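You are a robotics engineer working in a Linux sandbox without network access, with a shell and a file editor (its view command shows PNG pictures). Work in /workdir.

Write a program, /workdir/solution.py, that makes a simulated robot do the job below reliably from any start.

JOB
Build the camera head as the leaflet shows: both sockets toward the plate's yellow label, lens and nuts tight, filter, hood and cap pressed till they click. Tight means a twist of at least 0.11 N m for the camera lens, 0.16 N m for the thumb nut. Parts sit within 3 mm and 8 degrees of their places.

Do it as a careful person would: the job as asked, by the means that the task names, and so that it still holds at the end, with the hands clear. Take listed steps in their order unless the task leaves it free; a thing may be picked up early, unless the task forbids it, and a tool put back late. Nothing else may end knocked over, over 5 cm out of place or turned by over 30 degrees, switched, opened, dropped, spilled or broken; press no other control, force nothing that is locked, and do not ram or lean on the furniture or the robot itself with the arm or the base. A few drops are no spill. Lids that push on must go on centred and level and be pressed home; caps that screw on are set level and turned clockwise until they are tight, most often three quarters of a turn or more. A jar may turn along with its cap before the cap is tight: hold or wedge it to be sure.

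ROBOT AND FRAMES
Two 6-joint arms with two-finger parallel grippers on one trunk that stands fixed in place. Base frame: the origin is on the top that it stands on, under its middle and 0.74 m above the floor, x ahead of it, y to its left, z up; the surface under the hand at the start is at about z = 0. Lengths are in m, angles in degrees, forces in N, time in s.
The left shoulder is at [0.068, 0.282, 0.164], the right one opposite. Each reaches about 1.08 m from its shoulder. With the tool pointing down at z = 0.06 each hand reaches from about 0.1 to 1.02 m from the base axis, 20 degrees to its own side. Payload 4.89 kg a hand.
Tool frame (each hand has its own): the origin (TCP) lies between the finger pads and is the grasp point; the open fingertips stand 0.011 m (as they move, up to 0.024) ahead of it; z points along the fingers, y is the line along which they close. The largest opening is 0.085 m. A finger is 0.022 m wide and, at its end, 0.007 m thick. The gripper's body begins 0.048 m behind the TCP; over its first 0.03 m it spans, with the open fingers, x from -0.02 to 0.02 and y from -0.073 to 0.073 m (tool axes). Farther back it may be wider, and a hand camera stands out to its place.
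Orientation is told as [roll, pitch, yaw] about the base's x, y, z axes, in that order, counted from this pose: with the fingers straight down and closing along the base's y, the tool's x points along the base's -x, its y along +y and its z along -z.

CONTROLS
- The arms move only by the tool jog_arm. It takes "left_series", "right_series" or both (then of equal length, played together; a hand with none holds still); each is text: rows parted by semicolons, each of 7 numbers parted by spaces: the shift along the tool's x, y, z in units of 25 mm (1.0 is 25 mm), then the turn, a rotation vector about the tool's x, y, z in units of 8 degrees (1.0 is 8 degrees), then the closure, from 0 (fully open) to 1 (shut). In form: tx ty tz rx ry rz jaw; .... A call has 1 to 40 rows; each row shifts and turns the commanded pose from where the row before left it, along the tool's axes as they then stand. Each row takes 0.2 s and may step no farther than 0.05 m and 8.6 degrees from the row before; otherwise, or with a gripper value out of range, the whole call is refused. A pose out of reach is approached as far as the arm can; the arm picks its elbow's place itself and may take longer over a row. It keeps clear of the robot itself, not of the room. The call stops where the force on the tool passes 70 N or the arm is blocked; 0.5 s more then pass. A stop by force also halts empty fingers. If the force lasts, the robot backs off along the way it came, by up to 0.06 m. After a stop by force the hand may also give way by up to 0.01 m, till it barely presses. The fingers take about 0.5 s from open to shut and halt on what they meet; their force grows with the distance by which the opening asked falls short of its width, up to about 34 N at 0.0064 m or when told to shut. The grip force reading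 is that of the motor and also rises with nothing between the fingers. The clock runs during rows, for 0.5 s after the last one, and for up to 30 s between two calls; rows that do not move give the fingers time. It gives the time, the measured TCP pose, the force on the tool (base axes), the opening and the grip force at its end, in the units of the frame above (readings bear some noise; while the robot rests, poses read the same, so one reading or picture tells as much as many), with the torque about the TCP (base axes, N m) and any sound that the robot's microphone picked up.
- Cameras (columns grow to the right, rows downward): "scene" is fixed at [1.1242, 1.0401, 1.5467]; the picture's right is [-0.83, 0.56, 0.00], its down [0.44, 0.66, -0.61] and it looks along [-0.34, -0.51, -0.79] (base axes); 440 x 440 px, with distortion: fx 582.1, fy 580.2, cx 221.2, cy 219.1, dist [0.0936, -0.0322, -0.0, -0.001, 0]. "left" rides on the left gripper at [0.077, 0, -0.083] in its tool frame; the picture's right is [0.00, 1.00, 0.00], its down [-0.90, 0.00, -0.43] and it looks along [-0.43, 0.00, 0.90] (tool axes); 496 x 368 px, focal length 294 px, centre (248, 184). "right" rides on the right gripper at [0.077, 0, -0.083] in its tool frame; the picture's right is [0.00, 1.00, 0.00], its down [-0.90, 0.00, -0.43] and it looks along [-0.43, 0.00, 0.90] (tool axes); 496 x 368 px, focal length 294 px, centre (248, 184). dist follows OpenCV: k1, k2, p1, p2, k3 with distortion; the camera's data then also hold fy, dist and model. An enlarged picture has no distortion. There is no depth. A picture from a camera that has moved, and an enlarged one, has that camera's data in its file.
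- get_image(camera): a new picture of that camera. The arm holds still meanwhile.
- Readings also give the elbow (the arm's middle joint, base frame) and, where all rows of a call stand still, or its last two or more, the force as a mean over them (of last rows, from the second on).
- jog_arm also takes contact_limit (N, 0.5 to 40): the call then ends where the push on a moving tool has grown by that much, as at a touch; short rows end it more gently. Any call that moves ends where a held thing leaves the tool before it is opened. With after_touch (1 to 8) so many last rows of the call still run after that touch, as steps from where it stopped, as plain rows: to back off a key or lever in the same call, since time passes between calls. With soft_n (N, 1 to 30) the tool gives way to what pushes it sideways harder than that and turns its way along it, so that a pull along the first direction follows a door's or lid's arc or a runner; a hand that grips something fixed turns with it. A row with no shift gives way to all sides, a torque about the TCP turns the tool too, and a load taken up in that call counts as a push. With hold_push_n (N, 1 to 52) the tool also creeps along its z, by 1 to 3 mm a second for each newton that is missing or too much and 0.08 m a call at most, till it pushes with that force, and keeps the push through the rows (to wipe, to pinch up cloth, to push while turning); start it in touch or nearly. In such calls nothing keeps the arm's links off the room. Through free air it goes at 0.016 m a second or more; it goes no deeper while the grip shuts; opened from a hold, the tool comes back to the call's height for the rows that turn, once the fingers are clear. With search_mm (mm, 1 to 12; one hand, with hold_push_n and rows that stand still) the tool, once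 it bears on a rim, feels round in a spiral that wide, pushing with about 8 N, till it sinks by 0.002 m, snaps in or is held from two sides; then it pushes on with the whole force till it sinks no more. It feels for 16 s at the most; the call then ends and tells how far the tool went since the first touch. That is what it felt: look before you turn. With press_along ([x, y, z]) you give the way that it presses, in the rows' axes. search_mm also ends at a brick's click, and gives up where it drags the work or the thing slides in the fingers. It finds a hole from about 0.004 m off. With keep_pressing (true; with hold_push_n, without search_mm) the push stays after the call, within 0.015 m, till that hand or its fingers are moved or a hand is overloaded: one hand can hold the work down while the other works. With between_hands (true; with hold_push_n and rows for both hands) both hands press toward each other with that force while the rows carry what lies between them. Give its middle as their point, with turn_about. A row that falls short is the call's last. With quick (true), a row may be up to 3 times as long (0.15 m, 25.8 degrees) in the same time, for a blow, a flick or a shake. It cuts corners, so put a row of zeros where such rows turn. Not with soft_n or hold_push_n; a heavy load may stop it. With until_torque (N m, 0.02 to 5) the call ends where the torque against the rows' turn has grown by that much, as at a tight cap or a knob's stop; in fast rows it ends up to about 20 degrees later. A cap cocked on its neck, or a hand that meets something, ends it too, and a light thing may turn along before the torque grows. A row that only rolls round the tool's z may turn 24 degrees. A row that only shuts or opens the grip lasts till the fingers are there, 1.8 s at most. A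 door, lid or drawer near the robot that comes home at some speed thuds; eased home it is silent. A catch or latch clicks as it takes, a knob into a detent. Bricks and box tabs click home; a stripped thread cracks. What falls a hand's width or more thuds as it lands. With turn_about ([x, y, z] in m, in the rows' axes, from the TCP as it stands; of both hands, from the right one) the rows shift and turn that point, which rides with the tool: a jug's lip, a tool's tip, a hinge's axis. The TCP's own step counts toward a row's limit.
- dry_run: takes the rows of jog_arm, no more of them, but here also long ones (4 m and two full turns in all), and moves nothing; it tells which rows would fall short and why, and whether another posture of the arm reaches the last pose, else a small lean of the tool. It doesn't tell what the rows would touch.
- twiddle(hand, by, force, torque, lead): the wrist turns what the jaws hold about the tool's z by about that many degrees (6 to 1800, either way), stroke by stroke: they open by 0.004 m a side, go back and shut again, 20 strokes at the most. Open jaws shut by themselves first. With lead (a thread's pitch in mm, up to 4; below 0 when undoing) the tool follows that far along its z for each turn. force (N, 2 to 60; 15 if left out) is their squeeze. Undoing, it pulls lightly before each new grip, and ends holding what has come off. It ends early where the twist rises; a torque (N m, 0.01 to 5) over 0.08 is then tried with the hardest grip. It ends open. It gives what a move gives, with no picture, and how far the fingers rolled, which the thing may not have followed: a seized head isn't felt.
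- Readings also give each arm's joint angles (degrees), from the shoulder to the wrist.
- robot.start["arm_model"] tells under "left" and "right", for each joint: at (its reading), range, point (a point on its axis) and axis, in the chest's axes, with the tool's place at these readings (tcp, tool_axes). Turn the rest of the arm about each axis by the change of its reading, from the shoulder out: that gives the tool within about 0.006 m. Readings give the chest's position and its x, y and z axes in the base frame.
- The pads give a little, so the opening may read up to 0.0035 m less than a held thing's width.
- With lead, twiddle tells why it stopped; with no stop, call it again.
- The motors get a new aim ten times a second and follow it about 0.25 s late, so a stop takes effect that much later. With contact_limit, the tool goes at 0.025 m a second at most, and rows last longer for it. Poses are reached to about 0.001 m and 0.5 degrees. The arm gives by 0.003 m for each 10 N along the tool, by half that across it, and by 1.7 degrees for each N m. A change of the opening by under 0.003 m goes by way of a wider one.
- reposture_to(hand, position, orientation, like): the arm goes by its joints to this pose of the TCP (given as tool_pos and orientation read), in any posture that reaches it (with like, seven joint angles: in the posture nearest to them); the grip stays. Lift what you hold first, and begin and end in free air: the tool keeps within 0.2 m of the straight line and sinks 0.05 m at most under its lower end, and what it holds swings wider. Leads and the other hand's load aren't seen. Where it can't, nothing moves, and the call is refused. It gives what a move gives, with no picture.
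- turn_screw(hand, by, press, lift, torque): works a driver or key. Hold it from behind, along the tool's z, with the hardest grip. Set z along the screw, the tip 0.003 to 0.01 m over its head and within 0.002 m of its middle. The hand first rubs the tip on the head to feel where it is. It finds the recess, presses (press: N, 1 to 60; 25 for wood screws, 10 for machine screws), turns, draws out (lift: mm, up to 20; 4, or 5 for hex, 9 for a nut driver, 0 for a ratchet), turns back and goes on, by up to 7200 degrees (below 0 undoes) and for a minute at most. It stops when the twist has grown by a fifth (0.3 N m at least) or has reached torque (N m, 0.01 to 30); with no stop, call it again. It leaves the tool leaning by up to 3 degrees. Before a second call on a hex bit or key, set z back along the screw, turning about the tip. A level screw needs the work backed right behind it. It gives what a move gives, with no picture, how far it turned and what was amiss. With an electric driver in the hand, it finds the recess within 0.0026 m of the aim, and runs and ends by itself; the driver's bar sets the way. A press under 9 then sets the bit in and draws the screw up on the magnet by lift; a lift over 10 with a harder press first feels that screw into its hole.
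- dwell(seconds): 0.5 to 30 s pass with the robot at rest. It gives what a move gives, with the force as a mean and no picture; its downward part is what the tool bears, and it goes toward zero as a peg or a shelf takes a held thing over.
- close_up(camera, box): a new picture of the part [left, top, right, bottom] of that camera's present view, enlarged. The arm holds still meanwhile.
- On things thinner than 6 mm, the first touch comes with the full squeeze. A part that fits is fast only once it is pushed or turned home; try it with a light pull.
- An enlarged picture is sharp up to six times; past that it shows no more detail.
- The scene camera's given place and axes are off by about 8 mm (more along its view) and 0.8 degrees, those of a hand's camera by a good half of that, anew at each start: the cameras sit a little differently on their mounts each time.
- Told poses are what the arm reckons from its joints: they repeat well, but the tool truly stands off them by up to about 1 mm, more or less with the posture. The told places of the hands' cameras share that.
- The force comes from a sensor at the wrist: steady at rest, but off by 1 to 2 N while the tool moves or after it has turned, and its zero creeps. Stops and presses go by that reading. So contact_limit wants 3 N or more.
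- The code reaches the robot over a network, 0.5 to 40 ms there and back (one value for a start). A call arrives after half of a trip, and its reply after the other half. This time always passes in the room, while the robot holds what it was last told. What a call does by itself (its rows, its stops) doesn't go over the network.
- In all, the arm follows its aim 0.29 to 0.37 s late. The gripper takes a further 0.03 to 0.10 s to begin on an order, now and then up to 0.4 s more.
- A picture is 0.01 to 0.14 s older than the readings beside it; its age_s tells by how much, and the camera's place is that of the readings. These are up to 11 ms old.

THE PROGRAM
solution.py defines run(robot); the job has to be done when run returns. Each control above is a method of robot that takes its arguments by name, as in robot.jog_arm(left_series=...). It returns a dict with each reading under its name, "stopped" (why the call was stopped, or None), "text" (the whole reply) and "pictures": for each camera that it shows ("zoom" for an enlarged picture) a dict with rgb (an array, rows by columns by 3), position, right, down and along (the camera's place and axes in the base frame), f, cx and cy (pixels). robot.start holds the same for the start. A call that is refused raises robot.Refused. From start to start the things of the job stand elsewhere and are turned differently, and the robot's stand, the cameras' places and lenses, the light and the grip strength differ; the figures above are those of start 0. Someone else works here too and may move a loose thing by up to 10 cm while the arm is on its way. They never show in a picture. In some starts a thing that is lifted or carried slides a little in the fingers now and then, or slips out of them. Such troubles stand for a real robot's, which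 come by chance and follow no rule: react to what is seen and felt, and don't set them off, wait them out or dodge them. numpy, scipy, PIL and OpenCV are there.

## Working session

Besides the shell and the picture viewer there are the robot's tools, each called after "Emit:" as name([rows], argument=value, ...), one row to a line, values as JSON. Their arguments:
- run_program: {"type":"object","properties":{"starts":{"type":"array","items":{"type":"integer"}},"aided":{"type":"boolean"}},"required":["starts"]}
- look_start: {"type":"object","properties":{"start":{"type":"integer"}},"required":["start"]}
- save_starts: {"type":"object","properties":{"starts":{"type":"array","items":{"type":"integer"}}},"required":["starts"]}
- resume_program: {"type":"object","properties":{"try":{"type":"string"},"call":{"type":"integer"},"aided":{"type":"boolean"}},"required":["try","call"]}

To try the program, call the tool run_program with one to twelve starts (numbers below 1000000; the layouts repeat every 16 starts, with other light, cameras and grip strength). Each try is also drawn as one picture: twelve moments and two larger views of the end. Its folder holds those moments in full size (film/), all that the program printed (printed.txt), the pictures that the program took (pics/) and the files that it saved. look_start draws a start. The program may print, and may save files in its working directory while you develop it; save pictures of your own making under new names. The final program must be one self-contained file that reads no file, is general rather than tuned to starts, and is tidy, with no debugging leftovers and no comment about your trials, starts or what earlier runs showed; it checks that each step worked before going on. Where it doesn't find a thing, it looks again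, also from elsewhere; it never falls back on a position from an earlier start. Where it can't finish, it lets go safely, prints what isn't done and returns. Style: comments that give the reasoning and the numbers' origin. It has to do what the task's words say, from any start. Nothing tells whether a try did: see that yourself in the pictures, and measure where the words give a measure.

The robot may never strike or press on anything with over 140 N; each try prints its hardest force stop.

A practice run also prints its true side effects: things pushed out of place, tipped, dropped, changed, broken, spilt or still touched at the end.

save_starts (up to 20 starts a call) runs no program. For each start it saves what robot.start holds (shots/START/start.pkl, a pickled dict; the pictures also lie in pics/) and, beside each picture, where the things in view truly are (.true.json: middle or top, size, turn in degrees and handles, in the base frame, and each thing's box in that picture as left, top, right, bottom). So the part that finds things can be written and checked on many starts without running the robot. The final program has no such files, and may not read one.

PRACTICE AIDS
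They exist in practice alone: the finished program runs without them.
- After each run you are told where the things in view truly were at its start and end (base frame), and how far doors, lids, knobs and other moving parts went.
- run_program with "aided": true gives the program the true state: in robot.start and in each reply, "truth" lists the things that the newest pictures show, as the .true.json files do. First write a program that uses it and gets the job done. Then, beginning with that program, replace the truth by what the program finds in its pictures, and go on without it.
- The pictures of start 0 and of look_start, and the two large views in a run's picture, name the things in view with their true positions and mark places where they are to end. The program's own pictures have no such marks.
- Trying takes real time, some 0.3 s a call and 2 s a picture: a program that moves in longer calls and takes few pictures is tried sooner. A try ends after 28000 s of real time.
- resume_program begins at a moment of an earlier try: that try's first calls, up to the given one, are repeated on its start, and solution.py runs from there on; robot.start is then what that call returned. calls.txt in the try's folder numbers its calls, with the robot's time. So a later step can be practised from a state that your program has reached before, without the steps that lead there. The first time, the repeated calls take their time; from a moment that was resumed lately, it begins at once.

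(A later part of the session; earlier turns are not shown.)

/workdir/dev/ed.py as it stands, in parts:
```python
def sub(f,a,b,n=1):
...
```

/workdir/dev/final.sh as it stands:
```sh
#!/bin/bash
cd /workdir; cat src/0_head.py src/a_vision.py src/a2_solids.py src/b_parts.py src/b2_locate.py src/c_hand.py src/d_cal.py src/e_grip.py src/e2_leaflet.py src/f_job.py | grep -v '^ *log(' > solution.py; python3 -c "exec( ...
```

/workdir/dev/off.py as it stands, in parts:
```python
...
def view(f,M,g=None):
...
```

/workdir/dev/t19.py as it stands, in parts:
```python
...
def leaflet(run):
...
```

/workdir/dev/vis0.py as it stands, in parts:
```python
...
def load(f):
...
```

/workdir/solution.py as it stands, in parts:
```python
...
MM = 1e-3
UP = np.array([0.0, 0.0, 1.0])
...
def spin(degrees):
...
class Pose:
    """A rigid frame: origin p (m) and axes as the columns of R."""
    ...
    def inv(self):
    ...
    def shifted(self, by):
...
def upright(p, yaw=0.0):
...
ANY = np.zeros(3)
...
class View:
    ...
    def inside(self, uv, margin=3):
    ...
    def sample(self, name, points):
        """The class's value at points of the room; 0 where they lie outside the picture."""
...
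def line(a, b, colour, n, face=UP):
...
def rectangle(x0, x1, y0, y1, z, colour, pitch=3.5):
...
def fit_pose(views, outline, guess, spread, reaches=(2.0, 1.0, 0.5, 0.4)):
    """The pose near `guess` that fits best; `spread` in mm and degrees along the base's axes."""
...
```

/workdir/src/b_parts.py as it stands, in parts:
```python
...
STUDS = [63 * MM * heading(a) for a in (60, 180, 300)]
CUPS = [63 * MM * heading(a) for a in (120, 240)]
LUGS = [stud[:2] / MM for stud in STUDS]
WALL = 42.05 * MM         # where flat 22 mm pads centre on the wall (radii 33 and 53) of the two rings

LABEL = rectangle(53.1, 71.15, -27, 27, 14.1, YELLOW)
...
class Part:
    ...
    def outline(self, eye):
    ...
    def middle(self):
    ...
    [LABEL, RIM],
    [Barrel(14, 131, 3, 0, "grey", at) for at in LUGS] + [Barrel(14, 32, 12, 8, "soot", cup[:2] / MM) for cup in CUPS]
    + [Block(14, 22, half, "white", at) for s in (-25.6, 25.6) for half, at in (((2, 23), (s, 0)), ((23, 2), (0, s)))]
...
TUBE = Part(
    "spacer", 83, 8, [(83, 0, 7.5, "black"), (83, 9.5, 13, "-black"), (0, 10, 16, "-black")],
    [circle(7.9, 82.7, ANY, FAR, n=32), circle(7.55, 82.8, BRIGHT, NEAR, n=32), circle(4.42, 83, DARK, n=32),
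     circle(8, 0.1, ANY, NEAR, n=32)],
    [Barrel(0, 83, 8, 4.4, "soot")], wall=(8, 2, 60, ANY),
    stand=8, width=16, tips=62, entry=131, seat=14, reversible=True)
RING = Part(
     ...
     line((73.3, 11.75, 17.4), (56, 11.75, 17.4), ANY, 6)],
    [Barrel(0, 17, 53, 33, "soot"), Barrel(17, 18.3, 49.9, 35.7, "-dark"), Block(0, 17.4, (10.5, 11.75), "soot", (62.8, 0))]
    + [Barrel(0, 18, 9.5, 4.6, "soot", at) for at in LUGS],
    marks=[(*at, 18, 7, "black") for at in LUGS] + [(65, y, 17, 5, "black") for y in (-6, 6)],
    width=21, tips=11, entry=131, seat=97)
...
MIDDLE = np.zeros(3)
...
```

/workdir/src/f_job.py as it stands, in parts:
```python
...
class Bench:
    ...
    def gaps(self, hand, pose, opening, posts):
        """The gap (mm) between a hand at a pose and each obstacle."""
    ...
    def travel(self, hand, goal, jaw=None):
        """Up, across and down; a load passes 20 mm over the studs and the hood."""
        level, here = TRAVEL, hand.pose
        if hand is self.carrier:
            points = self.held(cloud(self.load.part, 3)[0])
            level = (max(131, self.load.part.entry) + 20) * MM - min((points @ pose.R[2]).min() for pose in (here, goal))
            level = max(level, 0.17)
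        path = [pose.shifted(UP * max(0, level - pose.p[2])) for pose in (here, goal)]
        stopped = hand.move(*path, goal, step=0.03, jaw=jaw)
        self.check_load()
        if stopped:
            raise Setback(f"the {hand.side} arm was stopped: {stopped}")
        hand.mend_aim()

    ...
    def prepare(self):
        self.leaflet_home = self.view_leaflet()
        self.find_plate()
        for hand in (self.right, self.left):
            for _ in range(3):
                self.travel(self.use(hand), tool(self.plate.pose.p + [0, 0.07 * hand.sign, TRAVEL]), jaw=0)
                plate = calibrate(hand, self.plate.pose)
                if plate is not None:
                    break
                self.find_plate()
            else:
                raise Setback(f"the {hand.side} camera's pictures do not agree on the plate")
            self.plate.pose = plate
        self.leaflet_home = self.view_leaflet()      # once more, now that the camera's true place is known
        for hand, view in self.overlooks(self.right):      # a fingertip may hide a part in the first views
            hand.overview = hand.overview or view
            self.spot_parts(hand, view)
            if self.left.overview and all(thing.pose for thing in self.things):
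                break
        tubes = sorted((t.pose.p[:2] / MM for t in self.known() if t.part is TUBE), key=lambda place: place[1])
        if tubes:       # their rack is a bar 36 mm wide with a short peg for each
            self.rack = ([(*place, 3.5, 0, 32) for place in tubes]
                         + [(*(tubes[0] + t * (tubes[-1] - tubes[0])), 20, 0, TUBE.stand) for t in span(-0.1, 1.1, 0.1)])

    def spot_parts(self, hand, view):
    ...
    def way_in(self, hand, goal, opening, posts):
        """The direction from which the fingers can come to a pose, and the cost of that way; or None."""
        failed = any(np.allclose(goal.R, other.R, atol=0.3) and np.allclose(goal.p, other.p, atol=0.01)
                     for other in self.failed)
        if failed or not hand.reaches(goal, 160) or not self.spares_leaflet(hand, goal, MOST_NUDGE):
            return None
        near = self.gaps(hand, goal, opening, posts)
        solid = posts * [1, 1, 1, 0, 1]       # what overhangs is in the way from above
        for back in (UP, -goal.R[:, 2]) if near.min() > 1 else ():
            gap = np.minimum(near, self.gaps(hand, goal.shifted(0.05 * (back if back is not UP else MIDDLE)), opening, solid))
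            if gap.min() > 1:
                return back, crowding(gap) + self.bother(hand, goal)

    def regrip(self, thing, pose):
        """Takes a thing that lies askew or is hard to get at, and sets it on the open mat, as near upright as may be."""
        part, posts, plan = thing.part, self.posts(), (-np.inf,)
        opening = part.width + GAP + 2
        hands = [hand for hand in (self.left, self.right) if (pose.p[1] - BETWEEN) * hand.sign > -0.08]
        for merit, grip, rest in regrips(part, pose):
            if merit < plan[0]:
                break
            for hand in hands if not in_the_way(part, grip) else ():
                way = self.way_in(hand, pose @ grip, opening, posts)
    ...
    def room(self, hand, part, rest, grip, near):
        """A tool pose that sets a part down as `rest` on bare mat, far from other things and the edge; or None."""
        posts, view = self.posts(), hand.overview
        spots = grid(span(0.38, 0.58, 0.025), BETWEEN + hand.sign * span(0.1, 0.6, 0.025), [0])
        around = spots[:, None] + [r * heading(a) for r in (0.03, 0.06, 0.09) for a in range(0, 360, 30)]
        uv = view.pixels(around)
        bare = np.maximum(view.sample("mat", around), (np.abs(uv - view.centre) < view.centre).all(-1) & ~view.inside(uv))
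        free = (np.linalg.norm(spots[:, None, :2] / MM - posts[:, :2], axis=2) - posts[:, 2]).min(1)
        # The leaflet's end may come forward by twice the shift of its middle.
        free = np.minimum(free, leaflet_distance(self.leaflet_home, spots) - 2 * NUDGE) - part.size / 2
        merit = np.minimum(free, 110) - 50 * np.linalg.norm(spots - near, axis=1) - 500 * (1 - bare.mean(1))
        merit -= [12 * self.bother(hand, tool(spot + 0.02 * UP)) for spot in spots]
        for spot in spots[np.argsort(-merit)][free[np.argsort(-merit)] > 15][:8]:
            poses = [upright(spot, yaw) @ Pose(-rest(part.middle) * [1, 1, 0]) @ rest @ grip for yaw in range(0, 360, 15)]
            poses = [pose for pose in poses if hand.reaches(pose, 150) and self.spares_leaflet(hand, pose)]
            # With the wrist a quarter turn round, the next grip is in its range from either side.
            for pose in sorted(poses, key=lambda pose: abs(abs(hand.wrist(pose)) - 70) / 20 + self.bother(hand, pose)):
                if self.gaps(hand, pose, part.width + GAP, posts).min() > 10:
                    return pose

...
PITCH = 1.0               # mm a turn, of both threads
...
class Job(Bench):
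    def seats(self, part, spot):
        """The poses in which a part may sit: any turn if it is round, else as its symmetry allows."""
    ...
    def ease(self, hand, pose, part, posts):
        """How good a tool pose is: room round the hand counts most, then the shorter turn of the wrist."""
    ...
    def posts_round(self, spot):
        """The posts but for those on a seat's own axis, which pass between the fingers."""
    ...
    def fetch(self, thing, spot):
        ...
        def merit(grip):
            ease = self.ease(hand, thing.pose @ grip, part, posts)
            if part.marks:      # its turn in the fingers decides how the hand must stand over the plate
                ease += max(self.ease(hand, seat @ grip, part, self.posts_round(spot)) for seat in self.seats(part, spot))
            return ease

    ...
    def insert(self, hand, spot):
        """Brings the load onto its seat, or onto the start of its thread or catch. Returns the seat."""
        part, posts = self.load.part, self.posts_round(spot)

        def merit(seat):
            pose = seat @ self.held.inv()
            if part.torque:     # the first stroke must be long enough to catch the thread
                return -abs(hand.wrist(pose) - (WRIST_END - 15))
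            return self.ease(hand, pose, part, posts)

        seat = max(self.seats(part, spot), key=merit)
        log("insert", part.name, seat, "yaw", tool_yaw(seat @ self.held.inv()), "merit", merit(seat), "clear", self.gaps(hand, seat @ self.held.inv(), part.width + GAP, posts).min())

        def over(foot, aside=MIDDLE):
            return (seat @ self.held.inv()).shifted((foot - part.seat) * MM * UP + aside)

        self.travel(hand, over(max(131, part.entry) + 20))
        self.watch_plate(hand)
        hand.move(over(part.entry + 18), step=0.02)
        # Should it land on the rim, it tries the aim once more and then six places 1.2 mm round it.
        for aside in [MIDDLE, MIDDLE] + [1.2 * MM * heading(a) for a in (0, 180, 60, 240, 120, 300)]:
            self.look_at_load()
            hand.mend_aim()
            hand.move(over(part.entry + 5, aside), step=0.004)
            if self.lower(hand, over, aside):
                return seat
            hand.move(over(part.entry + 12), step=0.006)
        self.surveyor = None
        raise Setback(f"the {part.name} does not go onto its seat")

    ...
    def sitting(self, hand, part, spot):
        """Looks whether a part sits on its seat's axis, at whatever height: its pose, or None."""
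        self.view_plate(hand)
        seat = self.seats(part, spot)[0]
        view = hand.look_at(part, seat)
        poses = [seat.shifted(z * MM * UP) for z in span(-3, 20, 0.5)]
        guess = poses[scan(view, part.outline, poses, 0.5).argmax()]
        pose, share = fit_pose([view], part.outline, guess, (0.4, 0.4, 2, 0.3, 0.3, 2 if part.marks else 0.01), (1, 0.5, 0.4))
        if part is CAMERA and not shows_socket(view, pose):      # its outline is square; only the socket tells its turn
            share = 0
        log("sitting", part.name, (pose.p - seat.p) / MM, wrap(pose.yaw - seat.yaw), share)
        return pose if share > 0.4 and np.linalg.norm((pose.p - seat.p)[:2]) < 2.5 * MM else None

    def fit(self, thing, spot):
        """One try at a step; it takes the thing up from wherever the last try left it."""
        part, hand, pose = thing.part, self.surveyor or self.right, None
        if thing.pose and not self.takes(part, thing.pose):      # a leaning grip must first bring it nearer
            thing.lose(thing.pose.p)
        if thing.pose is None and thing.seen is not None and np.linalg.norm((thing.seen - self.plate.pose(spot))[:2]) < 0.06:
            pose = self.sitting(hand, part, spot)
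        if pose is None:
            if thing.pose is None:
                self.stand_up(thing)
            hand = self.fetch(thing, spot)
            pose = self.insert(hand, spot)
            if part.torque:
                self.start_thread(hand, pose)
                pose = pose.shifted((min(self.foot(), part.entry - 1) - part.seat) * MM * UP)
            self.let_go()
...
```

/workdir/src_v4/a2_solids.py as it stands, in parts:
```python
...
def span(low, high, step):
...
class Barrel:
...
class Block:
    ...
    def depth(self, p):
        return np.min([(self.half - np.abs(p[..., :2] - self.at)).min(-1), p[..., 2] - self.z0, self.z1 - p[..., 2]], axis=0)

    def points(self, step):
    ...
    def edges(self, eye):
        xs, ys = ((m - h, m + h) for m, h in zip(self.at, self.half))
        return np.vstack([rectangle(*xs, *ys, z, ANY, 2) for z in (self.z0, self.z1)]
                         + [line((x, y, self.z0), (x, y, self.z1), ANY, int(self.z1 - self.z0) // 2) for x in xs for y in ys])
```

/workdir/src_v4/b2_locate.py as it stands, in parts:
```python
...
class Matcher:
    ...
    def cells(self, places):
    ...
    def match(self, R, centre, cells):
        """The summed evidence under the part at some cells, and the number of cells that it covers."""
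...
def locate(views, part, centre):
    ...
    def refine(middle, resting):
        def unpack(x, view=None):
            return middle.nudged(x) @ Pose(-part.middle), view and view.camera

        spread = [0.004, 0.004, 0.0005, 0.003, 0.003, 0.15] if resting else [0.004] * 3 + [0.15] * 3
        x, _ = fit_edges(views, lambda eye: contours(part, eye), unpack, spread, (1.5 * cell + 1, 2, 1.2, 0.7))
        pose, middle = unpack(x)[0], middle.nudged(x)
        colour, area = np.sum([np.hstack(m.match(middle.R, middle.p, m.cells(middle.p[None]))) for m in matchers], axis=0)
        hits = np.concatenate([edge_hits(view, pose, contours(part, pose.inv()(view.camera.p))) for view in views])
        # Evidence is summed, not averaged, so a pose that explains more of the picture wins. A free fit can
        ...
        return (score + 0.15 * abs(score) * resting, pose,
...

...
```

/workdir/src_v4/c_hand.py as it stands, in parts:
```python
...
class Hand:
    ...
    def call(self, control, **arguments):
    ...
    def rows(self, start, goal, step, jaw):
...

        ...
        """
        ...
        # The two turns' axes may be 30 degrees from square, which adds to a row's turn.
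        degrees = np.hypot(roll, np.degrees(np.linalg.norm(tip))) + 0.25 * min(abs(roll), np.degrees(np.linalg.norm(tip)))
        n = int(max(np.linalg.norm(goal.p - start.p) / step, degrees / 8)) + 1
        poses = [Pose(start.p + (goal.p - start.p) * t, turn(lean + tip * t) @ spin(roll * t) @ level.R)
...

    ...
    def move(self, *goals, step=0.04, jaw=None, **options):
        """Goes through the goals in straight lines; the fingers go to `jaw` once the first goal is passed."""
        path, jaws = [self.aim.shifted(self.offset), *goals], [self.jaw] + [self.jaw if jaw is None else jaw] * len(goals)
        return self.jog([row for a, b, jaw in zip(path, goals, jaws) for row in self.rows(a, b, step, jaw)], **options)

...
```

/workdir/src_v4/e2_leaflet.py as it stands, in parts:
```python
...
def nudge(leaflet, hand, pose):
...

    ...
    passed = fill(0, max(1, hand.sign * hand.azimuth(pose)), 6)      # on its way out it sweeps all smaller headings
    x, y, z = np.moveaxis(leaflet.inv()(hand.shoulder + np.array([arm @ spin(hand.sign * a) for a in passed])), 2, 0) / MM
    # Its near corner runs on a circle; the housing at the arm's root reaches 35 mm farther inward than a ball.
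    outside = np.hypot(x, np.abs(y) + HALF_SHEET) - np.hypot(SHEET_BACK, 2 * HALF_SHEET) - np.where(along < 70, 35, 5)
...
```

```bash
cd /workdir && python3 - <<'EOF'
import sys; sys.path.insert(0,'dev')
from ed import *
sub('a2_solids.py','''        return np.min([(self.half - np.abs(p[..., :2] - self.at)).min(-1), p[..., 2] - self.z0, self.z1 - p[..., 2]], axis=0)
''','''        sideways = (self.half - np.abs(p[..., :2] - self.at)).min(-1)
        return np.min([sideways, p[..., 2] - self.z0, self.z1 - p[..., 2]], axis=0)
''')
sub('a2_solids.py','''        return np.vstack([rectangle(*xs, *ys, z, ANY, 2) for z in (self.z0, self.z1)]
                         + [line((x, y, self.z0), (x, y, self.z1), ANY, int(self.z1 - self.z0) // 2) for x in xs for y in ys])''',
'''        n = int(self.z1 - self.z0) // 2
        return np.vstack([rectangle(*xs, *ys, z, ANY, 2) for z in (self.z0, self.z1)]
                         + [line((x, y, self.z0), (x, y, self.z1), ANY, n) for x in xs for y in ys])''')
sub('b_parts.py','''    [Barrel(0, 17, 53, 33, "soot"), Barrel(17, 18.3, 49.9, 35.7, "-dark"), Block(0, 17.4, (10.5, 11.75), "soot", (62.8, 0))]
    + [Barrel(0, 18, 9.5, 4.6, "soot", at) for at in LUGS],
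''','''    [Barrel(0, 17, 53, 33, "soot"), Barrel(17, 18.3, 49.9, 35.7, "-dark"),
     Block(0, 17.4, (10.5, 11.75), "soot", (62.8, 0))] + [Barrel(0, 18, 9.5, 4.6, "soot", at) for at in LUGS],
''')
sub('b2_locate.py','''        colour, area = np.sum([np.hstack(m.match(middle.R, middle.p, m.cells(middle.p[None]))) for m in matchers], axis=0)
''','''        colour, area = sum(np.hstack(m.match(middle.R, middle.p, m.cells(middle.p[None]))) for m in matchers)
''')
sub('c_hand.py','''        degrees = np.hypot(roll, np.degrees(np.linalg.norm(tip))) + 0.25 * min(abs(roll), np.degrees(np.linalg.norm(tip)))
''','''        angles = abs(roll), np.degrees(np.linalg.norm(tip))
        degrees = np.hypot(*angles) + 0.25 * min(angles)
''')
sub('c_hand.py','''        path, jaws = [self.aim.shifted(self.offset), *goals], [self.jaw] + [self.jaw if jaw is None else jaw] * len(goals)
''','''        path = [self.aim.shifted(self.offset), *goals]
        jaws = [self.jaw] + [self.jaw if jaw is None else jaw] * len(goals)
''')
sub('e2_leaflet.py','''    x, y, z = np.moveaxis(leaflet.inv()(hand.shoulder + np.array([arm @ spin(hand.sign * a) for a in passed])), 2, 0) / MM
''','''    swept = hand.shoulder + np.array([arm @ spin(hand.sign * a) for a in passed])
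    x, y, z = np.moveaxis(leaflet.inv()(swept), 2, 0) / MM
''')
sub('f_job.py','''            level = (max(131, self.load.part.entry) + 20) * MM - min((points @ pose.R[2]).min() for pose in (here, goal))
            level = max(level, 0.17)
''','''            hangs = -min((points @ pose.R[2]).min() for pose in (here, goal))
            level = max((max(STUD_TOP, self.load.part.entry) + 20) * MM + hangs, 0.17)
''')
sub('f_job.py','''            self.rack = ([(*place, 3.5, 0, 32) for place in tubes]
                         + [(*(tubes[0] + t * (tubes[-1] - tubes[0])), 20, 0, TUBE.stand) for t in span(-0.1, 1.1, 0.1)])
''','''            bar = [tubes[0] + t * (tubes[-1] - tubes[0]) for t in span(-0.1, 1.1, 0.1)]
            self.rack = [(*place, 3.5, 0, 32) for place in tubes] + [(*place, 20, 0, TUBE.stand) for place in bar]
''')
sub('f_job.py','''            gap = np.minimum(near, self.gaps(hand, goal.shifted(0.05 * (back if back is not UP else MIDDLE)), opening, solid))
''','''            coming = goal if back is UP else goal.shifted(0.05 * back)
            gap = np.minimum(near, self.gaps(hand, coming, opening, solid))
''')
sub('f_job.py','''"""Takes a thing that lies askew or is hard to get at, and sets it on the open mat, as near upright as may be."""''',
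 '''"""Takes a thing that lies askew or is hard to get at, and sets it on the open mat, nearer to upright."""''')
sub('f_job.py','''        bare = np.maximum(view.sample("mat", around), (np.abs(uv - view.centre) < view.centre).all(-1) & ~view.inside(uv))
''','''        masked = (np.abs(uv - view.centre) < view.centre).all(-1) & ~view.inside(uv)
        bare = np.maximum(view.sample("mat", around), masked)
''')
sub('f_job.py','''        for spot in spots[np.argsort(-merit)][free[np.argsort(-merit)] > 15][:8]:
            poses = [upright(spot, yaw) @ Pose(-rest(part.middle) * [1, 1, 0]) @ rest @ grip for yaw in range(0, 360, 15)]
''','''        centred = Pose(-rest(part.middle) * [1, 1, 0]) @ rest @ grip
        for spot in spots[np.argsort(-merit)][free[np.argsort(-merit)] > 15][:8]:
            poses = [upright(spot, yaw) @ centred for yaw in range(0, 360, 15)]
''')
sub('f_job.py','''                ease += max(self.ease(hand, seat @ grip, part, self.posts_round(spot)) for seat in self.seats(part, spot))
''','''                around = self.posts_round(spot)
                ease += max(self.ease(hand, seat @ grip, part, around) for seat in self.seats(part, spot))
''')
sub('f_job.py','''        for _ in range(3):
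            # A third more than asked allows for the sensor.
            stopped = hand.call("twiddle", hand=hand.side, by=1200, force=20, torque=1.33 * part.torque, lead=PITCH)["stopped"]
''','''        torque = 1.33 * part.torque       # a third more than asked allows for the sensor
        for _ in range(3):
            stopped = hand.call("twiddle", hand=hand.side, by=1200, force=20, torque=torque, lead=PITCH)["stopped"]
''')
sub('f_job.py','''        pose, share = fit_pose([view], part.outline, guess, (0.4, 0.4, 2, 0.3, 0.3, 2 if part.marks else 0.01), (1, 0.5, 0.4))
''','''        spread = (0.4, 0.4, 2, 0.3, 0.3, 2 if part.marks else 0.01)
        pose, share = fit_pose([view], part.outline, guess, spread, (1, 0.5, 0.4))
''')
sub('f_job.py','''        if thing.pose is None and thing.seen is not None and np.linalg.norm((thing.seen - self.plate.pose(spot))[:2]) < 0.06:
            pose = self.sitting(hand, part, spot)
''','''        lost = thing.pose is None and thing.seen is not None
        if lost and np.linalg.norm((thing.seen - self.plate.pose(spot))[:2]) < 0.06:      # it may be on its seat
            pose = self.sitting(hand, part, spot)
''')
sub('f_job.py','over(max(131, part.entry) + 20)','over(max(STUD_TOP, part.entry) + 20)')
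sub('b_parts.py','LUGS = [stud[:2] / MM for stud in STUDS]\n','LUGS = [stud[:2] / MM for stud in STUDS]\nSTUD_TOP = 131\n')
sub('b_parts.py','Barrel(14, 131, 3, 0, "grey", at) for at in LUGS] + [Barrel(14, 32, 12, 8, "soot", cup[:2] / MM) for cup in CUPS]',
 'Barrel(14, STUD_TOP, 3, 0, "grey", at) for at in LUGS]\n    + [Barrel(14, 32, 12, 8, "soot", cup[:2] / MM) for cup in CUPS]')
sub('b_parts.py','entry=131','entry=STUD_TOP',0)
open('src/0_head.py','w').write('''"""Builds the camera head on its plate, in the leaflet's order.

Each part is known by its colours and its outline. The hand cameras are first calibrated on the
empty plate, since the seats leave less play than the cameras' told places are off. Then, for each
step, the nearer hand looks at the part, takes it, looks how it lies in the fingers and lowers it by
touch. Lens and nuts are run down to a torque; filter, hood and cap are pressed until they click. A
last look proves the step. A part that was moved or has slipped is sought anew and stood up again.

Poses are in m; the sizes of parts and the gaps round them are in mm; angles are in degrees.
"""
''')
EOF
dev/final.sh; awk 'length>120{print FNR": "$0}' solution.py; grep -n "131" solution.py; wc -l solution.py; grep -n -i "start\b\|trial\|earlier\|run " solution.py | grep "#" 
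```

```text
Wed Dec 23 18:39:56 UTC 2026
410:STUD_TOP = 131
1884 solution.py
810:        self.aim = self.reading     # the commanded pose: rows start from it, not from the noisy reading
1550:            # It may slide along what it touches, but not run into it, nor toward the table's edge.
```

Emit:
run_program(starts=[608,609,610,611,612,613])

```text
start 608: the program ran to its end; ended at 1191 s after 413 calls; force stops 0; side effects: none; picture: runs/045_start608/film.png
truly, at the start (base frame, m): head plate middle [0.511, 0.132, 0.065], turned 91.0 degrees; inspection camera middle [0.42, -0.025, 0.024], turned 128.0 degrees; line laser middle [0.624, 0.244, 0.023], turned 63.0 degrees; line laser middle [0.562, 0.301, 0.023], turned 67.0 degrees; spacer tube middle [0.4, -0.225, 0.05], turned 90.0 degrees; spacer tube middle [0.4, -0.17, 0.05], turned 90.0 degrees; spacer tube middle [0.4, -0.115, 0.05], turned 90.0 degrees; ring light middle [0.42, 0.299, 0.009], turned 94.0 degrees; diffuser ring middle [0.388, 0.503, 0.005], turned 79.0 degrees; camera lens middle [0.512, -0.047, 0.023], turned 58.0 degrees; lens filter middle [0.483, -0.242, 0.008], turned 69.0 degrees; lens hood middle [0.551, -0.174, 0.016], turned 107.0 degrees; lens cap middle [0.635, -0.024, 0.006], turned 68.0 degrees; thumb nut middle [0.642, 0.349, 0.007], turned 65.0 degrees; thumb nut middle [0.504, 0.46, 0.007], turned 110.0 degrees; thumb nut middle [0.578, 0.416, 0.007], turned 79.0 degrees
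truly, at the end (base frame, m): head plate middle [0.509, 0.131, 0.065], turned 86.0 degrees; inspection camera middle [0.516, 0.131, 0.038], turned 86.0 degrees; line laser middle [0.474, 0.079, 0.037], turned -161.0 degrees; line laser middle [0.482, 0.188, 0.037], turned 83.0 degrees; spacer tube middle [0.447, 0.135, 0.055], turned 166.0 degrees; spacer tube middle [0.538, 0.075, 0.055], turned 106.0 degrees; spacer tube middle [0.545, 0.183, 0.055], turned 106.0 degrees; ring light middle [0.51, 0.131, 0.106], turned 86.0 degrees; diffuser ring middle [0.514, 0.139, 0.119], turned -34.0 degrees; camera lens middle [0.509, 0.131, 0.081], turned 178.0 degrees; lens filter middle [0.509, 0.131, 0.106], turned 104.0 degrees; lens hood middle [0.509, 0.131, 0.126], turned 132.0 degrees; lens cap middle [0.51, 0.131, 0.141], turned 113.0 degrees; thumb nut middle [0.545, 0.184, 0.131], turned 4.0 degrees; thumb nut middle [0.537, 0.075, 0.131], turned 20.0 degrees; thumb nut middle [0.447, 0.136, 0.131], turned -3.0 degrees
Step 9: the ring light did not come between the fingers.
The camera head is built.

start 609: the program ran to its end; ended at 1255 s after 457 calls; force stops 0; side effects: none; picture: runs/045_start609/film.png
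truly, at the start (base frame, m): head plate middle [0.504, 0.11, 0.065], turned 92.0 degrees; inspection camera middle [0.594, -0.012, 0.024], turned 90.0 degrees; line laser middle [0.635, 0.127, 0.023], turned 55.0 degrees; line laser middle [0.584, 0.285, 0.023], turned 95.0 degrees; spacer tube middle [0.4, -0.225, 0.05], turned 90.0 degrees; spacer tube middle [0.4, -0.17, 0.05], turned 90.0 degrees; spacer tube middle [0.4, -0.115, 0.05], turned 90.0 degrees; ring light middle [0.422, 0.318, 0.009], turned 92.0 degrees; diffuser ring middle [0.447, 0.487, 0.005], turned 86.0 degrees; camera lens middle [0.522, -0.061, 0.023], turned 65.0 degrees; lens filter middle [0.536, -0.217, 0.008], turned 81.0 degrees; lens hood middle [0.66, -0.086, 0.016], turned 87.0 degrees; lens cap middle [0.541, -0.132, 0.006], turned 91.0 degrees; thumb nut middle [0.539, 0.234, 0.007], turned 69.0 degrees; thumb nut middle [0.621, 0.326, 0.007], turned 60.0 degrees; thumb nut middle [0.62, 0.401, 0.007], turned 91.0 degrees
truly, at the end (base frame, m): head plate middle [0.503, 0.111, 0.065], turned 82.0 degrees; inspection camera middle [0.51, 0.111, 0.038], turned 83.0 degrees; line laser middle [0.479, 0.17, 0.037], turned 76.0 degrees; line laser middle [0.464, 0.062, 0.037], turned -133.0 degrees; spacer tube middle [0.441, 0.12, 0.055], turned 162.0 degrees; spacer tube middle [0.527, 0.053, 0.055], turned 107.0 degrees; spacer tube middle [0.542, 0.161, 0.055], turned 107.0 degrees; ring light middle [0.504, 0.111, 0.106], turned 82.0 degrees; diffuser ring middle [0.493, 0.113, 0.119], turned 82.0 degrees; camera lens middle [0.503, 0.111, 0.081], turned -180.0 degrees; lens filter middle [0.503, 0.111, 0.106], turned 113.0 degrees; lens hood middle [0.503, 0.111,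 0.126], turned 109.0 degrees; lens cap middle [0.503, 0.112, 0.141], turned 83.0 degrees; thumb nut middle [0.542, 0.161, 0.131], turned 55.0 degrees; thumb nut middle [0.441, 0.12, 0.131], turned -1.0 degrees; thumb nut middle [0.527, 0.053, 0.131], turned 16.0 degrees
Step 1: the camera does not go onto its seat.
Step 1: the camera is not where it was.
The camera head is built.

start 610: the program ran to its end; ended at 1248 s after 468 calls; force stops 0; side effects: none; picture: runs/045_start610/film.png
truly, at the start (base frame, m): head plate middle [0.45, 0.118, 0.065], turned 81.0 degrees; inspection camera middle [0.624, -0.006, 0.024], turned 105.0 degrees; line laser middle [0.592, 0.223, 0.023], turned 103.0 degrees; line laser middle [0.605, 0.182, 0.023], turned 95.0 degrees; spacer tube middle [0.4, -0.225, 0.05], turned 90.0 degrees; spacer tube middle [0.4, -0.17, 0.05], turned 90.0 degrees; spacer tube middle [0.4, -0.115, 0.05], turned 90.0 degrees; ring light middle [0.439, 0.318, 0.009], turned 92.0 degrees; diffuser ring middle [0.364, 0.49, 0.005], turned 114.0 degrees; camera lens middle [0.503, -0.07, 0.023], turned 121.0 degrees; lens filter middle [0.479, -0.276, 0.008], turned 102.0 degrees; lens hood middle [0.577, -0.185, 0.016], turned 77.0 degrees; lens cap middle [0.577, -0.084, 0.006], turned 89.0 degrees; thumb nut middle [0.657, 0.366, 0.007], turned 100.0 degrees; thumb nut middle [0.548, 0.39, 0.007], turned 110.0 degrees; thumb nut middle [0.534, 0.521, 0.007], turned 80.0 degrees
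truly, at the end (base frame, m): head plate middle [0.449, 0.119, 0.065], turned 75.0 degrees; inspection camera middle [0.456, 0.118, 0.038], turned 75.0 degrees; line laser middle [0.433, 0.18, 0.037], turned 118.0 degrees; line laser middle [0.405, 0.075, 0.037], turned -129.0 degrees; spacer tube middle [0.465, 0.058, 0.055], turned 120.0 degrees; spacer tube middle [0.388, 0.136, 0.055], turned 165.0 degrees; spacer tube middle [0.494, 0.164, 0.055], turned 110.0 degrees; ring light middle [0.45, 0.119, 0.106], turned 75.0 degrees; diffuser ring middle [0.452, 0.11, 0.119], turned -165.0 degrees; camera lens middle [0.449, 0.119, 0.081], turned -106.0 degrees; lens filter middle [0.449, 0.119, 0.106], turned 141.0 degrees; lens hood middle [0.449, 0.119, 0.126], turned 106.0 degrees; lens cap middle [0.449, 0.119, 0.141], turned 134.0 degrees; thumb nut middle [0.465, 0.059, 0.131], turned 32.0 degrees; thumb nut middle [0.494, 0.164, 0.131], turned 39.0 degrees; thumb nut middle [0.388, 0.136, 0.131], turned -6.0 degrees
Step 1: the camera does not go onto its seat.
The camera head is built.

start 611: the program ran to its end; ended at 1095 s after 384 calls; force stops 0; side effects: none; picture: runs/045_start611/film.png
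truly, at the start (base frame, m): head plate middle [0.49, 0.109, 0.065], turned 114.0 degrees; inspection camera middle [0.465, -0.054, 0.024], turned 98.0 degrees; line laser middle [0.634, 0.258, 0.023], turned 88.0 degrees; line laser middle [0.652, 0.218, 0.023], turned 54.0 degrees; spacer tube middle [0.4, -0.225, 0.05], turned 90.0 degrees; spacer tube middle [0.4, -0.17, 0.05], turned 90.0 degrees; spacer tube middle [0.4, -0.115, 0.05], turned 90.0 degrees; ring light middle [0.471, 0.307, 0.009], turned 80.0 degrees; diffuser ring middle [0.473, 0.509, 0.005], turned 87.0 degrees; camera lens middle [0.508, -0.14, 0.023], turned 74.0 degrees; lens filter middle [0.527, -0.268, 0.008], turned 106.0 degrees; lens hood middle [0.597, -0.205, 0.016], turned 117.0 degrees; lens cap middle [0.557, -0.058, 0.006], turned 68.0 degrees; thumb nut middle [0.656, 0.362, 0.007], turned 104.0 degrees; thumb nut middle [0.594, 0.373, 0.007], turned 76.0 degrees; thumb nut middle [0.603, 0.514, 0.007], turned 68.0 degrees
truly, at the end (base frame, m): head plate middle [0.491, 0.109, 0.065], turned 106.0 degrees; inspection camera middle [0.498, 0.111, 0.038], turned 106.0 degrees; line laser middle [0.446, 0.153, 0.037], turned 106.0 degrees; line laser middle [0.476, 0.048, 0.037], turned 10.0 degrees; spacer tube middle [0.536, 0.065, 0.055], turned 117.0 degrees; spacer tube middle [0.43, 0.092, 0.055], turned 156.0 degrees; spacer tube middle [0.506, 0.17, 0.055], turned 106.0 degrees; ring light middle [0.491, 0.109, 0.106], turned 106.0 degrees; diffuser ring middle [0.494, 0.119, 0.119], turned -14.0 degrees; camera lens middle [0.491, 0.109, 0.081], turned -178.0 degrees; lens filter middle [0.491, 0.109, 0.106], turned 141.0 degrees; lens hood middle [0.491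, 0.109, 0.126], turned 149.0 degrees; lens cap middle [0.491, 0.109, 0.141], turned 114.0 degrees; thumb nut middle [0.536, 0.066, 0.131], turned -143.0 degrees; thumb nut middle [0.506, 0.171, 0.131], turned 129.0 degrees; thumb nut middle [0.43, 0.092, 0.131], turned -45.0 degrees
The camera head is built.

start 612: the program ran to its end; ended at 1120 s after 412 calls; force stops 0; side effects: none; picture: runs/045_start612/film.png
truly, at the start (base frame, m): head plate middle [0.463, 0.116, 0.065], turned 105.0 degrees; inspection camera middle [0.484, -0.035, 0.024], turned 97.0 degrees; line laser middle [0.615, 0.218, 0.023], turned 84.0 degrees; line laser middle [0.63, 0.279, 0.023], turned 121.0 degrees; spacer tube middle [0.4, -0.225, 0.05], turned 90.0 degrees; spacer tube middle [0.4, -0.17, 0.05], turned 90.0 degrees; spacer tube middle [0.4, -0.115, 0.05], turned 90.0 degrees; ring light middle [0.445, 0.316, 0.009], turned 91.0 degrees; diffuser ring middle [0.452, 0.5, 0.005], turned 126.0 degrees; camera lens middle [0.462, -0.148, 0.023], turned 88.0 degrees; lens filter middle [0.522, -0.229, 0.008], turned 106.0 degrees; lens hood middle [0.631, -0.187, 0.016], turned 92.0 degrees; lens cap middle [0.585, -0.075, 0.006], turned 94.0 degrees; thumb nut middle [0.552, 0.356, 0.007], turned 96.0 degrees; thumb nut middle [0.644, 0.409, 0.007], turned 105.0 degrees; thumb nut middle [0.621, 0.353, 0.007], turned 91.0 degrees
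truly, at the end (base frame, m): head plate middle [0.462, 0.116, 0.065], turned 103.0 degrees; inspection camera middle [0.469, 0.118, 0.038], turned 103.0 degrees; line laser middle [0.444, 0.056, 0.037], turned 47.0 degrees; line laser middle [0.42, 0.162, 0.037], turned 134.0 degrees; spacer tube middle [0.401, 0.103, 0.055], turned 172.0 degrees; spacer tube middle [0.506, 0.07, 0.055], turned 108.0 degrees; spacer tube middle [0.481, 0.177, 0.055], turned 108.0 degrees; ring light middle [0.463, 0.117, 0.106], turned 103.0 degrees; diffuser ring middle [0.453, 0.115, 0.119], turned 103.0 degrees; camera lens middle [0.463, 0.116, 0.081], turned 166.0 degrees; lens filter middle [0.463, 0.116, 0.106], turned 138.0 degrees; lens hood middle [0.463, 0.116, 0.126], turned 125.0 degrees; lens cap middle [0.462, 0.116, 0.141], turned 146.0 degrees; thumb nut middle [0.505, 0.07, 0.131], turned -4.0 degrees; thumb nut middle [0.481, 0.177, 0.131], turned 19.0 degrees; thumb nut middle [0.401, 0.103, 0.131], turned -7.0 degrees
Step 14: the hood does not sit right.
Step 14: the hood does not sit right.
Step 14: the hood does not sit right.
The camera head is built.

start 613: the program ran to its end; ended at 1215 s after 458 calls; force stops 0; side effects: none; picture: runs/045_start613/film.png
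truly, at the start (base frame, m): head plate middle [0.49, 0.08, 0.065], turned 103.0 degrees; inspection camera middle [0.498, -0.097, 0.024], turned 101.0 degrees; line laser middle [0.618, 0.172, 0.023], turned 84.0 degrees; line laser middle [0.619, 0.209, 0.023], turned 123.0 degrees; spacer tube middle [0.4, -0.225, 0.05], turned 90.0 degrees; spacer tube middle [0.4, -0.17, 0.05], turned 90.0 degrees; spacer tube middle [0.4, -0.115, 0.05], turned 90.0 degrees; ring light middle [0.422, 0.266, 0.009], turned 95.0 degrees; diffuser ring middle [0.356, 0.488, 0.005], turned 56.0 degrees; camera lens middle [0.49, -0.161, 0.023], turned 83.0 degrees; lens filter middle [0.495, -0.233, 0.008], turned 57.0 degrees; lens hood middle [0.63, -0.187, 0.016], turned 93.0 degrees; lens cap middle [0.633, -0.034, 0.006], turned 80.0 degrees; thumb nut middle [0.598, 0.316, 0.007], turned 59.0 degrees; thumb nut middle [0.523, 0.463, 0.007], turned 100.0 degrees; thumb nut middle [0.648, 0.396, 0.007], turned 77.0 degrees
truly, at the end (base frame, m): head plate middle [0.489, 0.08, 0.065], turned 101.0 degrees; inspection camera middle [0.496, 0.081, 0.038], turned 101.0 degrees; line laser middle [0.469, 0.02, 0.037], turned -135.0 degrees; line laser middle [0.448, 0.127, 0.037], turned 145.0 degrees; spacer tube middle [0.427, 0.067, 0.055], turned 161.0 degrees; spacer tube middle [0.531, 0.032, 0.055], turned 107.0 degrees; spacer tube middle [0.51, 0.139, 0.055], turned 106.0 degrees; ring light middle [0.49, 0.079, 0.106], turned 101.0 degrees; diffuser ring middle [0.493, 0.088, 0.119], turned -19.0 degrees; camera lens middle [0.49, 0.079, 0.081], turned 104.0 degrees; lens filter middle [0.49, 0.079, 0.106], turned 87.0 degrees; lens hood middle [0.49, 0.079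, 0.126], turned 119.0 degrees; lens cap middle [0.49, 0.08, 0.141], turned 60.0 degrees; thumb nut middle [0.427, 0.068, 0.131], turned -49.0 degrees; thumb nut middle [0.51, 0.139, 0.131], turned -2.0 degrees; thumb nut middle [0.531, 0.032, 0.131], turned -17.0 degrees
Step 1: the camera does not go onto its seat.
Step 2: the lens did not come between the fingers.
The camera head is built.
```

View /workdir/runs/045_start609/film.png

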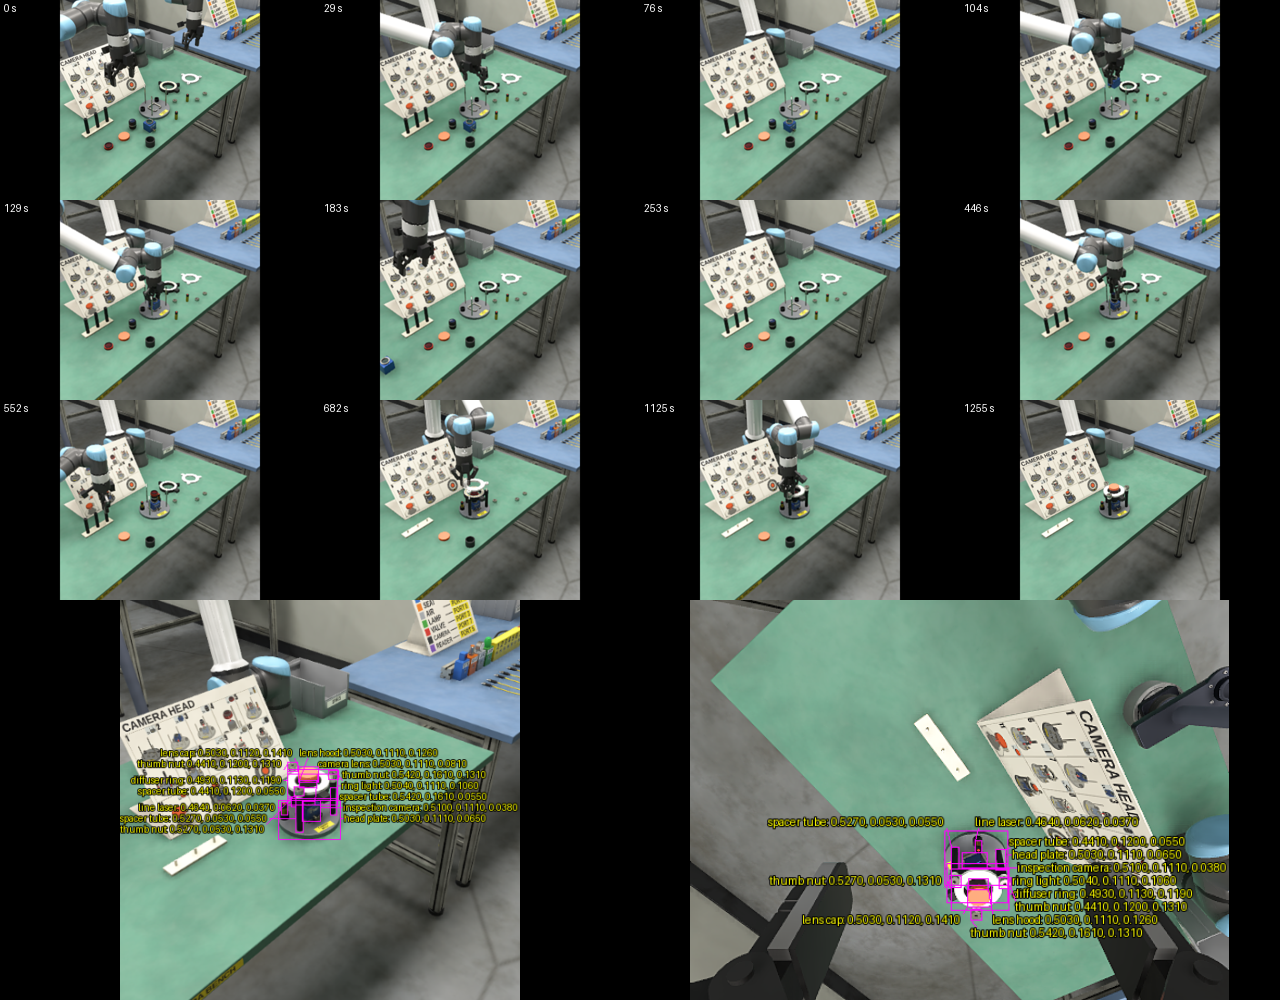

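```bash
cd /workdir; ls runs/045_start609 runs/045_start609/pics | head -60; sed -n 50,130p runs/045_start609/calls.txt | cut -c1-220; grep -l "camera does not go onto" runs/*/printed.txt
```

```text
runs/045_start609:
calls.txt
film
film.png
pics
printed.txt
solution.py

runs/045_start609/pics:
000_left.json
000_left.png
000_right.json
000_right.png
000_scene.json
000_scene.png
004_right.json
004_right.png
007_right.json
007_right.png
008_zoom.json
008_zoom.png
011_zoom.json
011_zoom.png
014_zoom.json
014_zoom.png
017_zoom.json
017_zoom.png
019_zoom.json
019_zoom.png
025_zoom.json
025_zoom.png
027_zoom.json
027_zoom.png
030_zoom.json
030_zoom.png
032_zoom.json
032_zoom.png
036_right.json
036_right.png
039_right.json
039_right.png
040_zoom.json
040_zoom.png
041_zoom.json
041_zoom.png
042_zoom.json
042_zoom.png
043_zoom.json
043_zoom.png
044_zoom.json
044_zoom.png
045_zoom.json
045_zoom.png
046_zoom.json
046_zoom.png
047_zoom.json
047_zoom.png
048_zoom.json
048_zoom.png
049_zoom.json
50 79.4 s close_up
51 79.5 s close_up
52 82.1 s close_up
53 82.5 s close_up
54 82.6 s close_up
55 82.6 s close_up
56 86.3 s jog_arm
57 91.4 s jog_arm
58 91.4 s close_up
59 94.2 s jog_arm
60 94.2 s close_up
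61 95.4 s jog_arm
62 98.0 s jog_arm
63 99.3 s jog_arm
64 99.3 s close_up
65 103.8 s jog_arm
66 103.8 s close_up
67 105.7 s jog_arm
68 105.7 s close_up
69 107.5 s jog_arm
70 109.4 s jog_arm
71 109.4 s close_up
72 110.9 s jog_arm
73 110.9 s close_up
74 112.1 s jog_arm
75 113.8 s jog_arm
76 113.8 s close_up
77 115.3 s jog_arm
78 115.3 s close_up
79 116.8 s jog_arm
80 116.8 s close_up
81 118.3 s jog_arm
82 118.3 s close_up
83 119.8 s jog_arm
84 121.0 s jog_arm
85 121.1 s close_up
86 122.3 s jog_arm
87 124.2 s jog_arm
88 124.2 s close_up
89 125.7 s jog_arm
90 125.7 s close_up
91 127.0 s jog_arm
92 128.9 s jog_arm
93 128.9 s close_up
94 130.3 s jog_arm
95 130.4 s close_up
96 131.9 s jog_arm
97 133.7 s jog_arm
98 133.7 s close_up
99 135.2 s jog_arm
100 135.2 s close_up
101 136.4 s jog_arm
102 138.4 s jog_arm
103 138.4 s close_up
104 139.8 s jog_arm
105 139.8 s close_up
106 141.1 s jog_arm
107 142.9 s jog_arm
108 142.9 s close_up
109 144.4 s jog_arm
110 144.4 s close_up
111 145.7 s jog_arm
112 147.7 s jog_arm
113 147.7 s close_up
114 149.1 s jog_arm
115 149.1 s close_up
116 150.6 s jog_arm
117 150.6 s close_up
118 152.1 s jog_arm
119 152.1 s close_up
120 153.6 s jog_arm
121 154.9 s jog_arm
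122 161.1 s jog_arm
123 165.2 s jog_arm
124 166.3 s jog_arm
125 168.6 s jog_arm
126 173.2 s jog_arm
127 177.1 s jog_arm
128 177.1 s get_image
129 183.2 s jog_arm
130 183.2 s get_image
runs/020_start0/printed.txt
runs/025_start302/printed.txt
runs/025_start303/printed.txt
runs/045_start609/printed.txt
runs/045_start610/printed.txt
runs/045_start613/printed.txt
```

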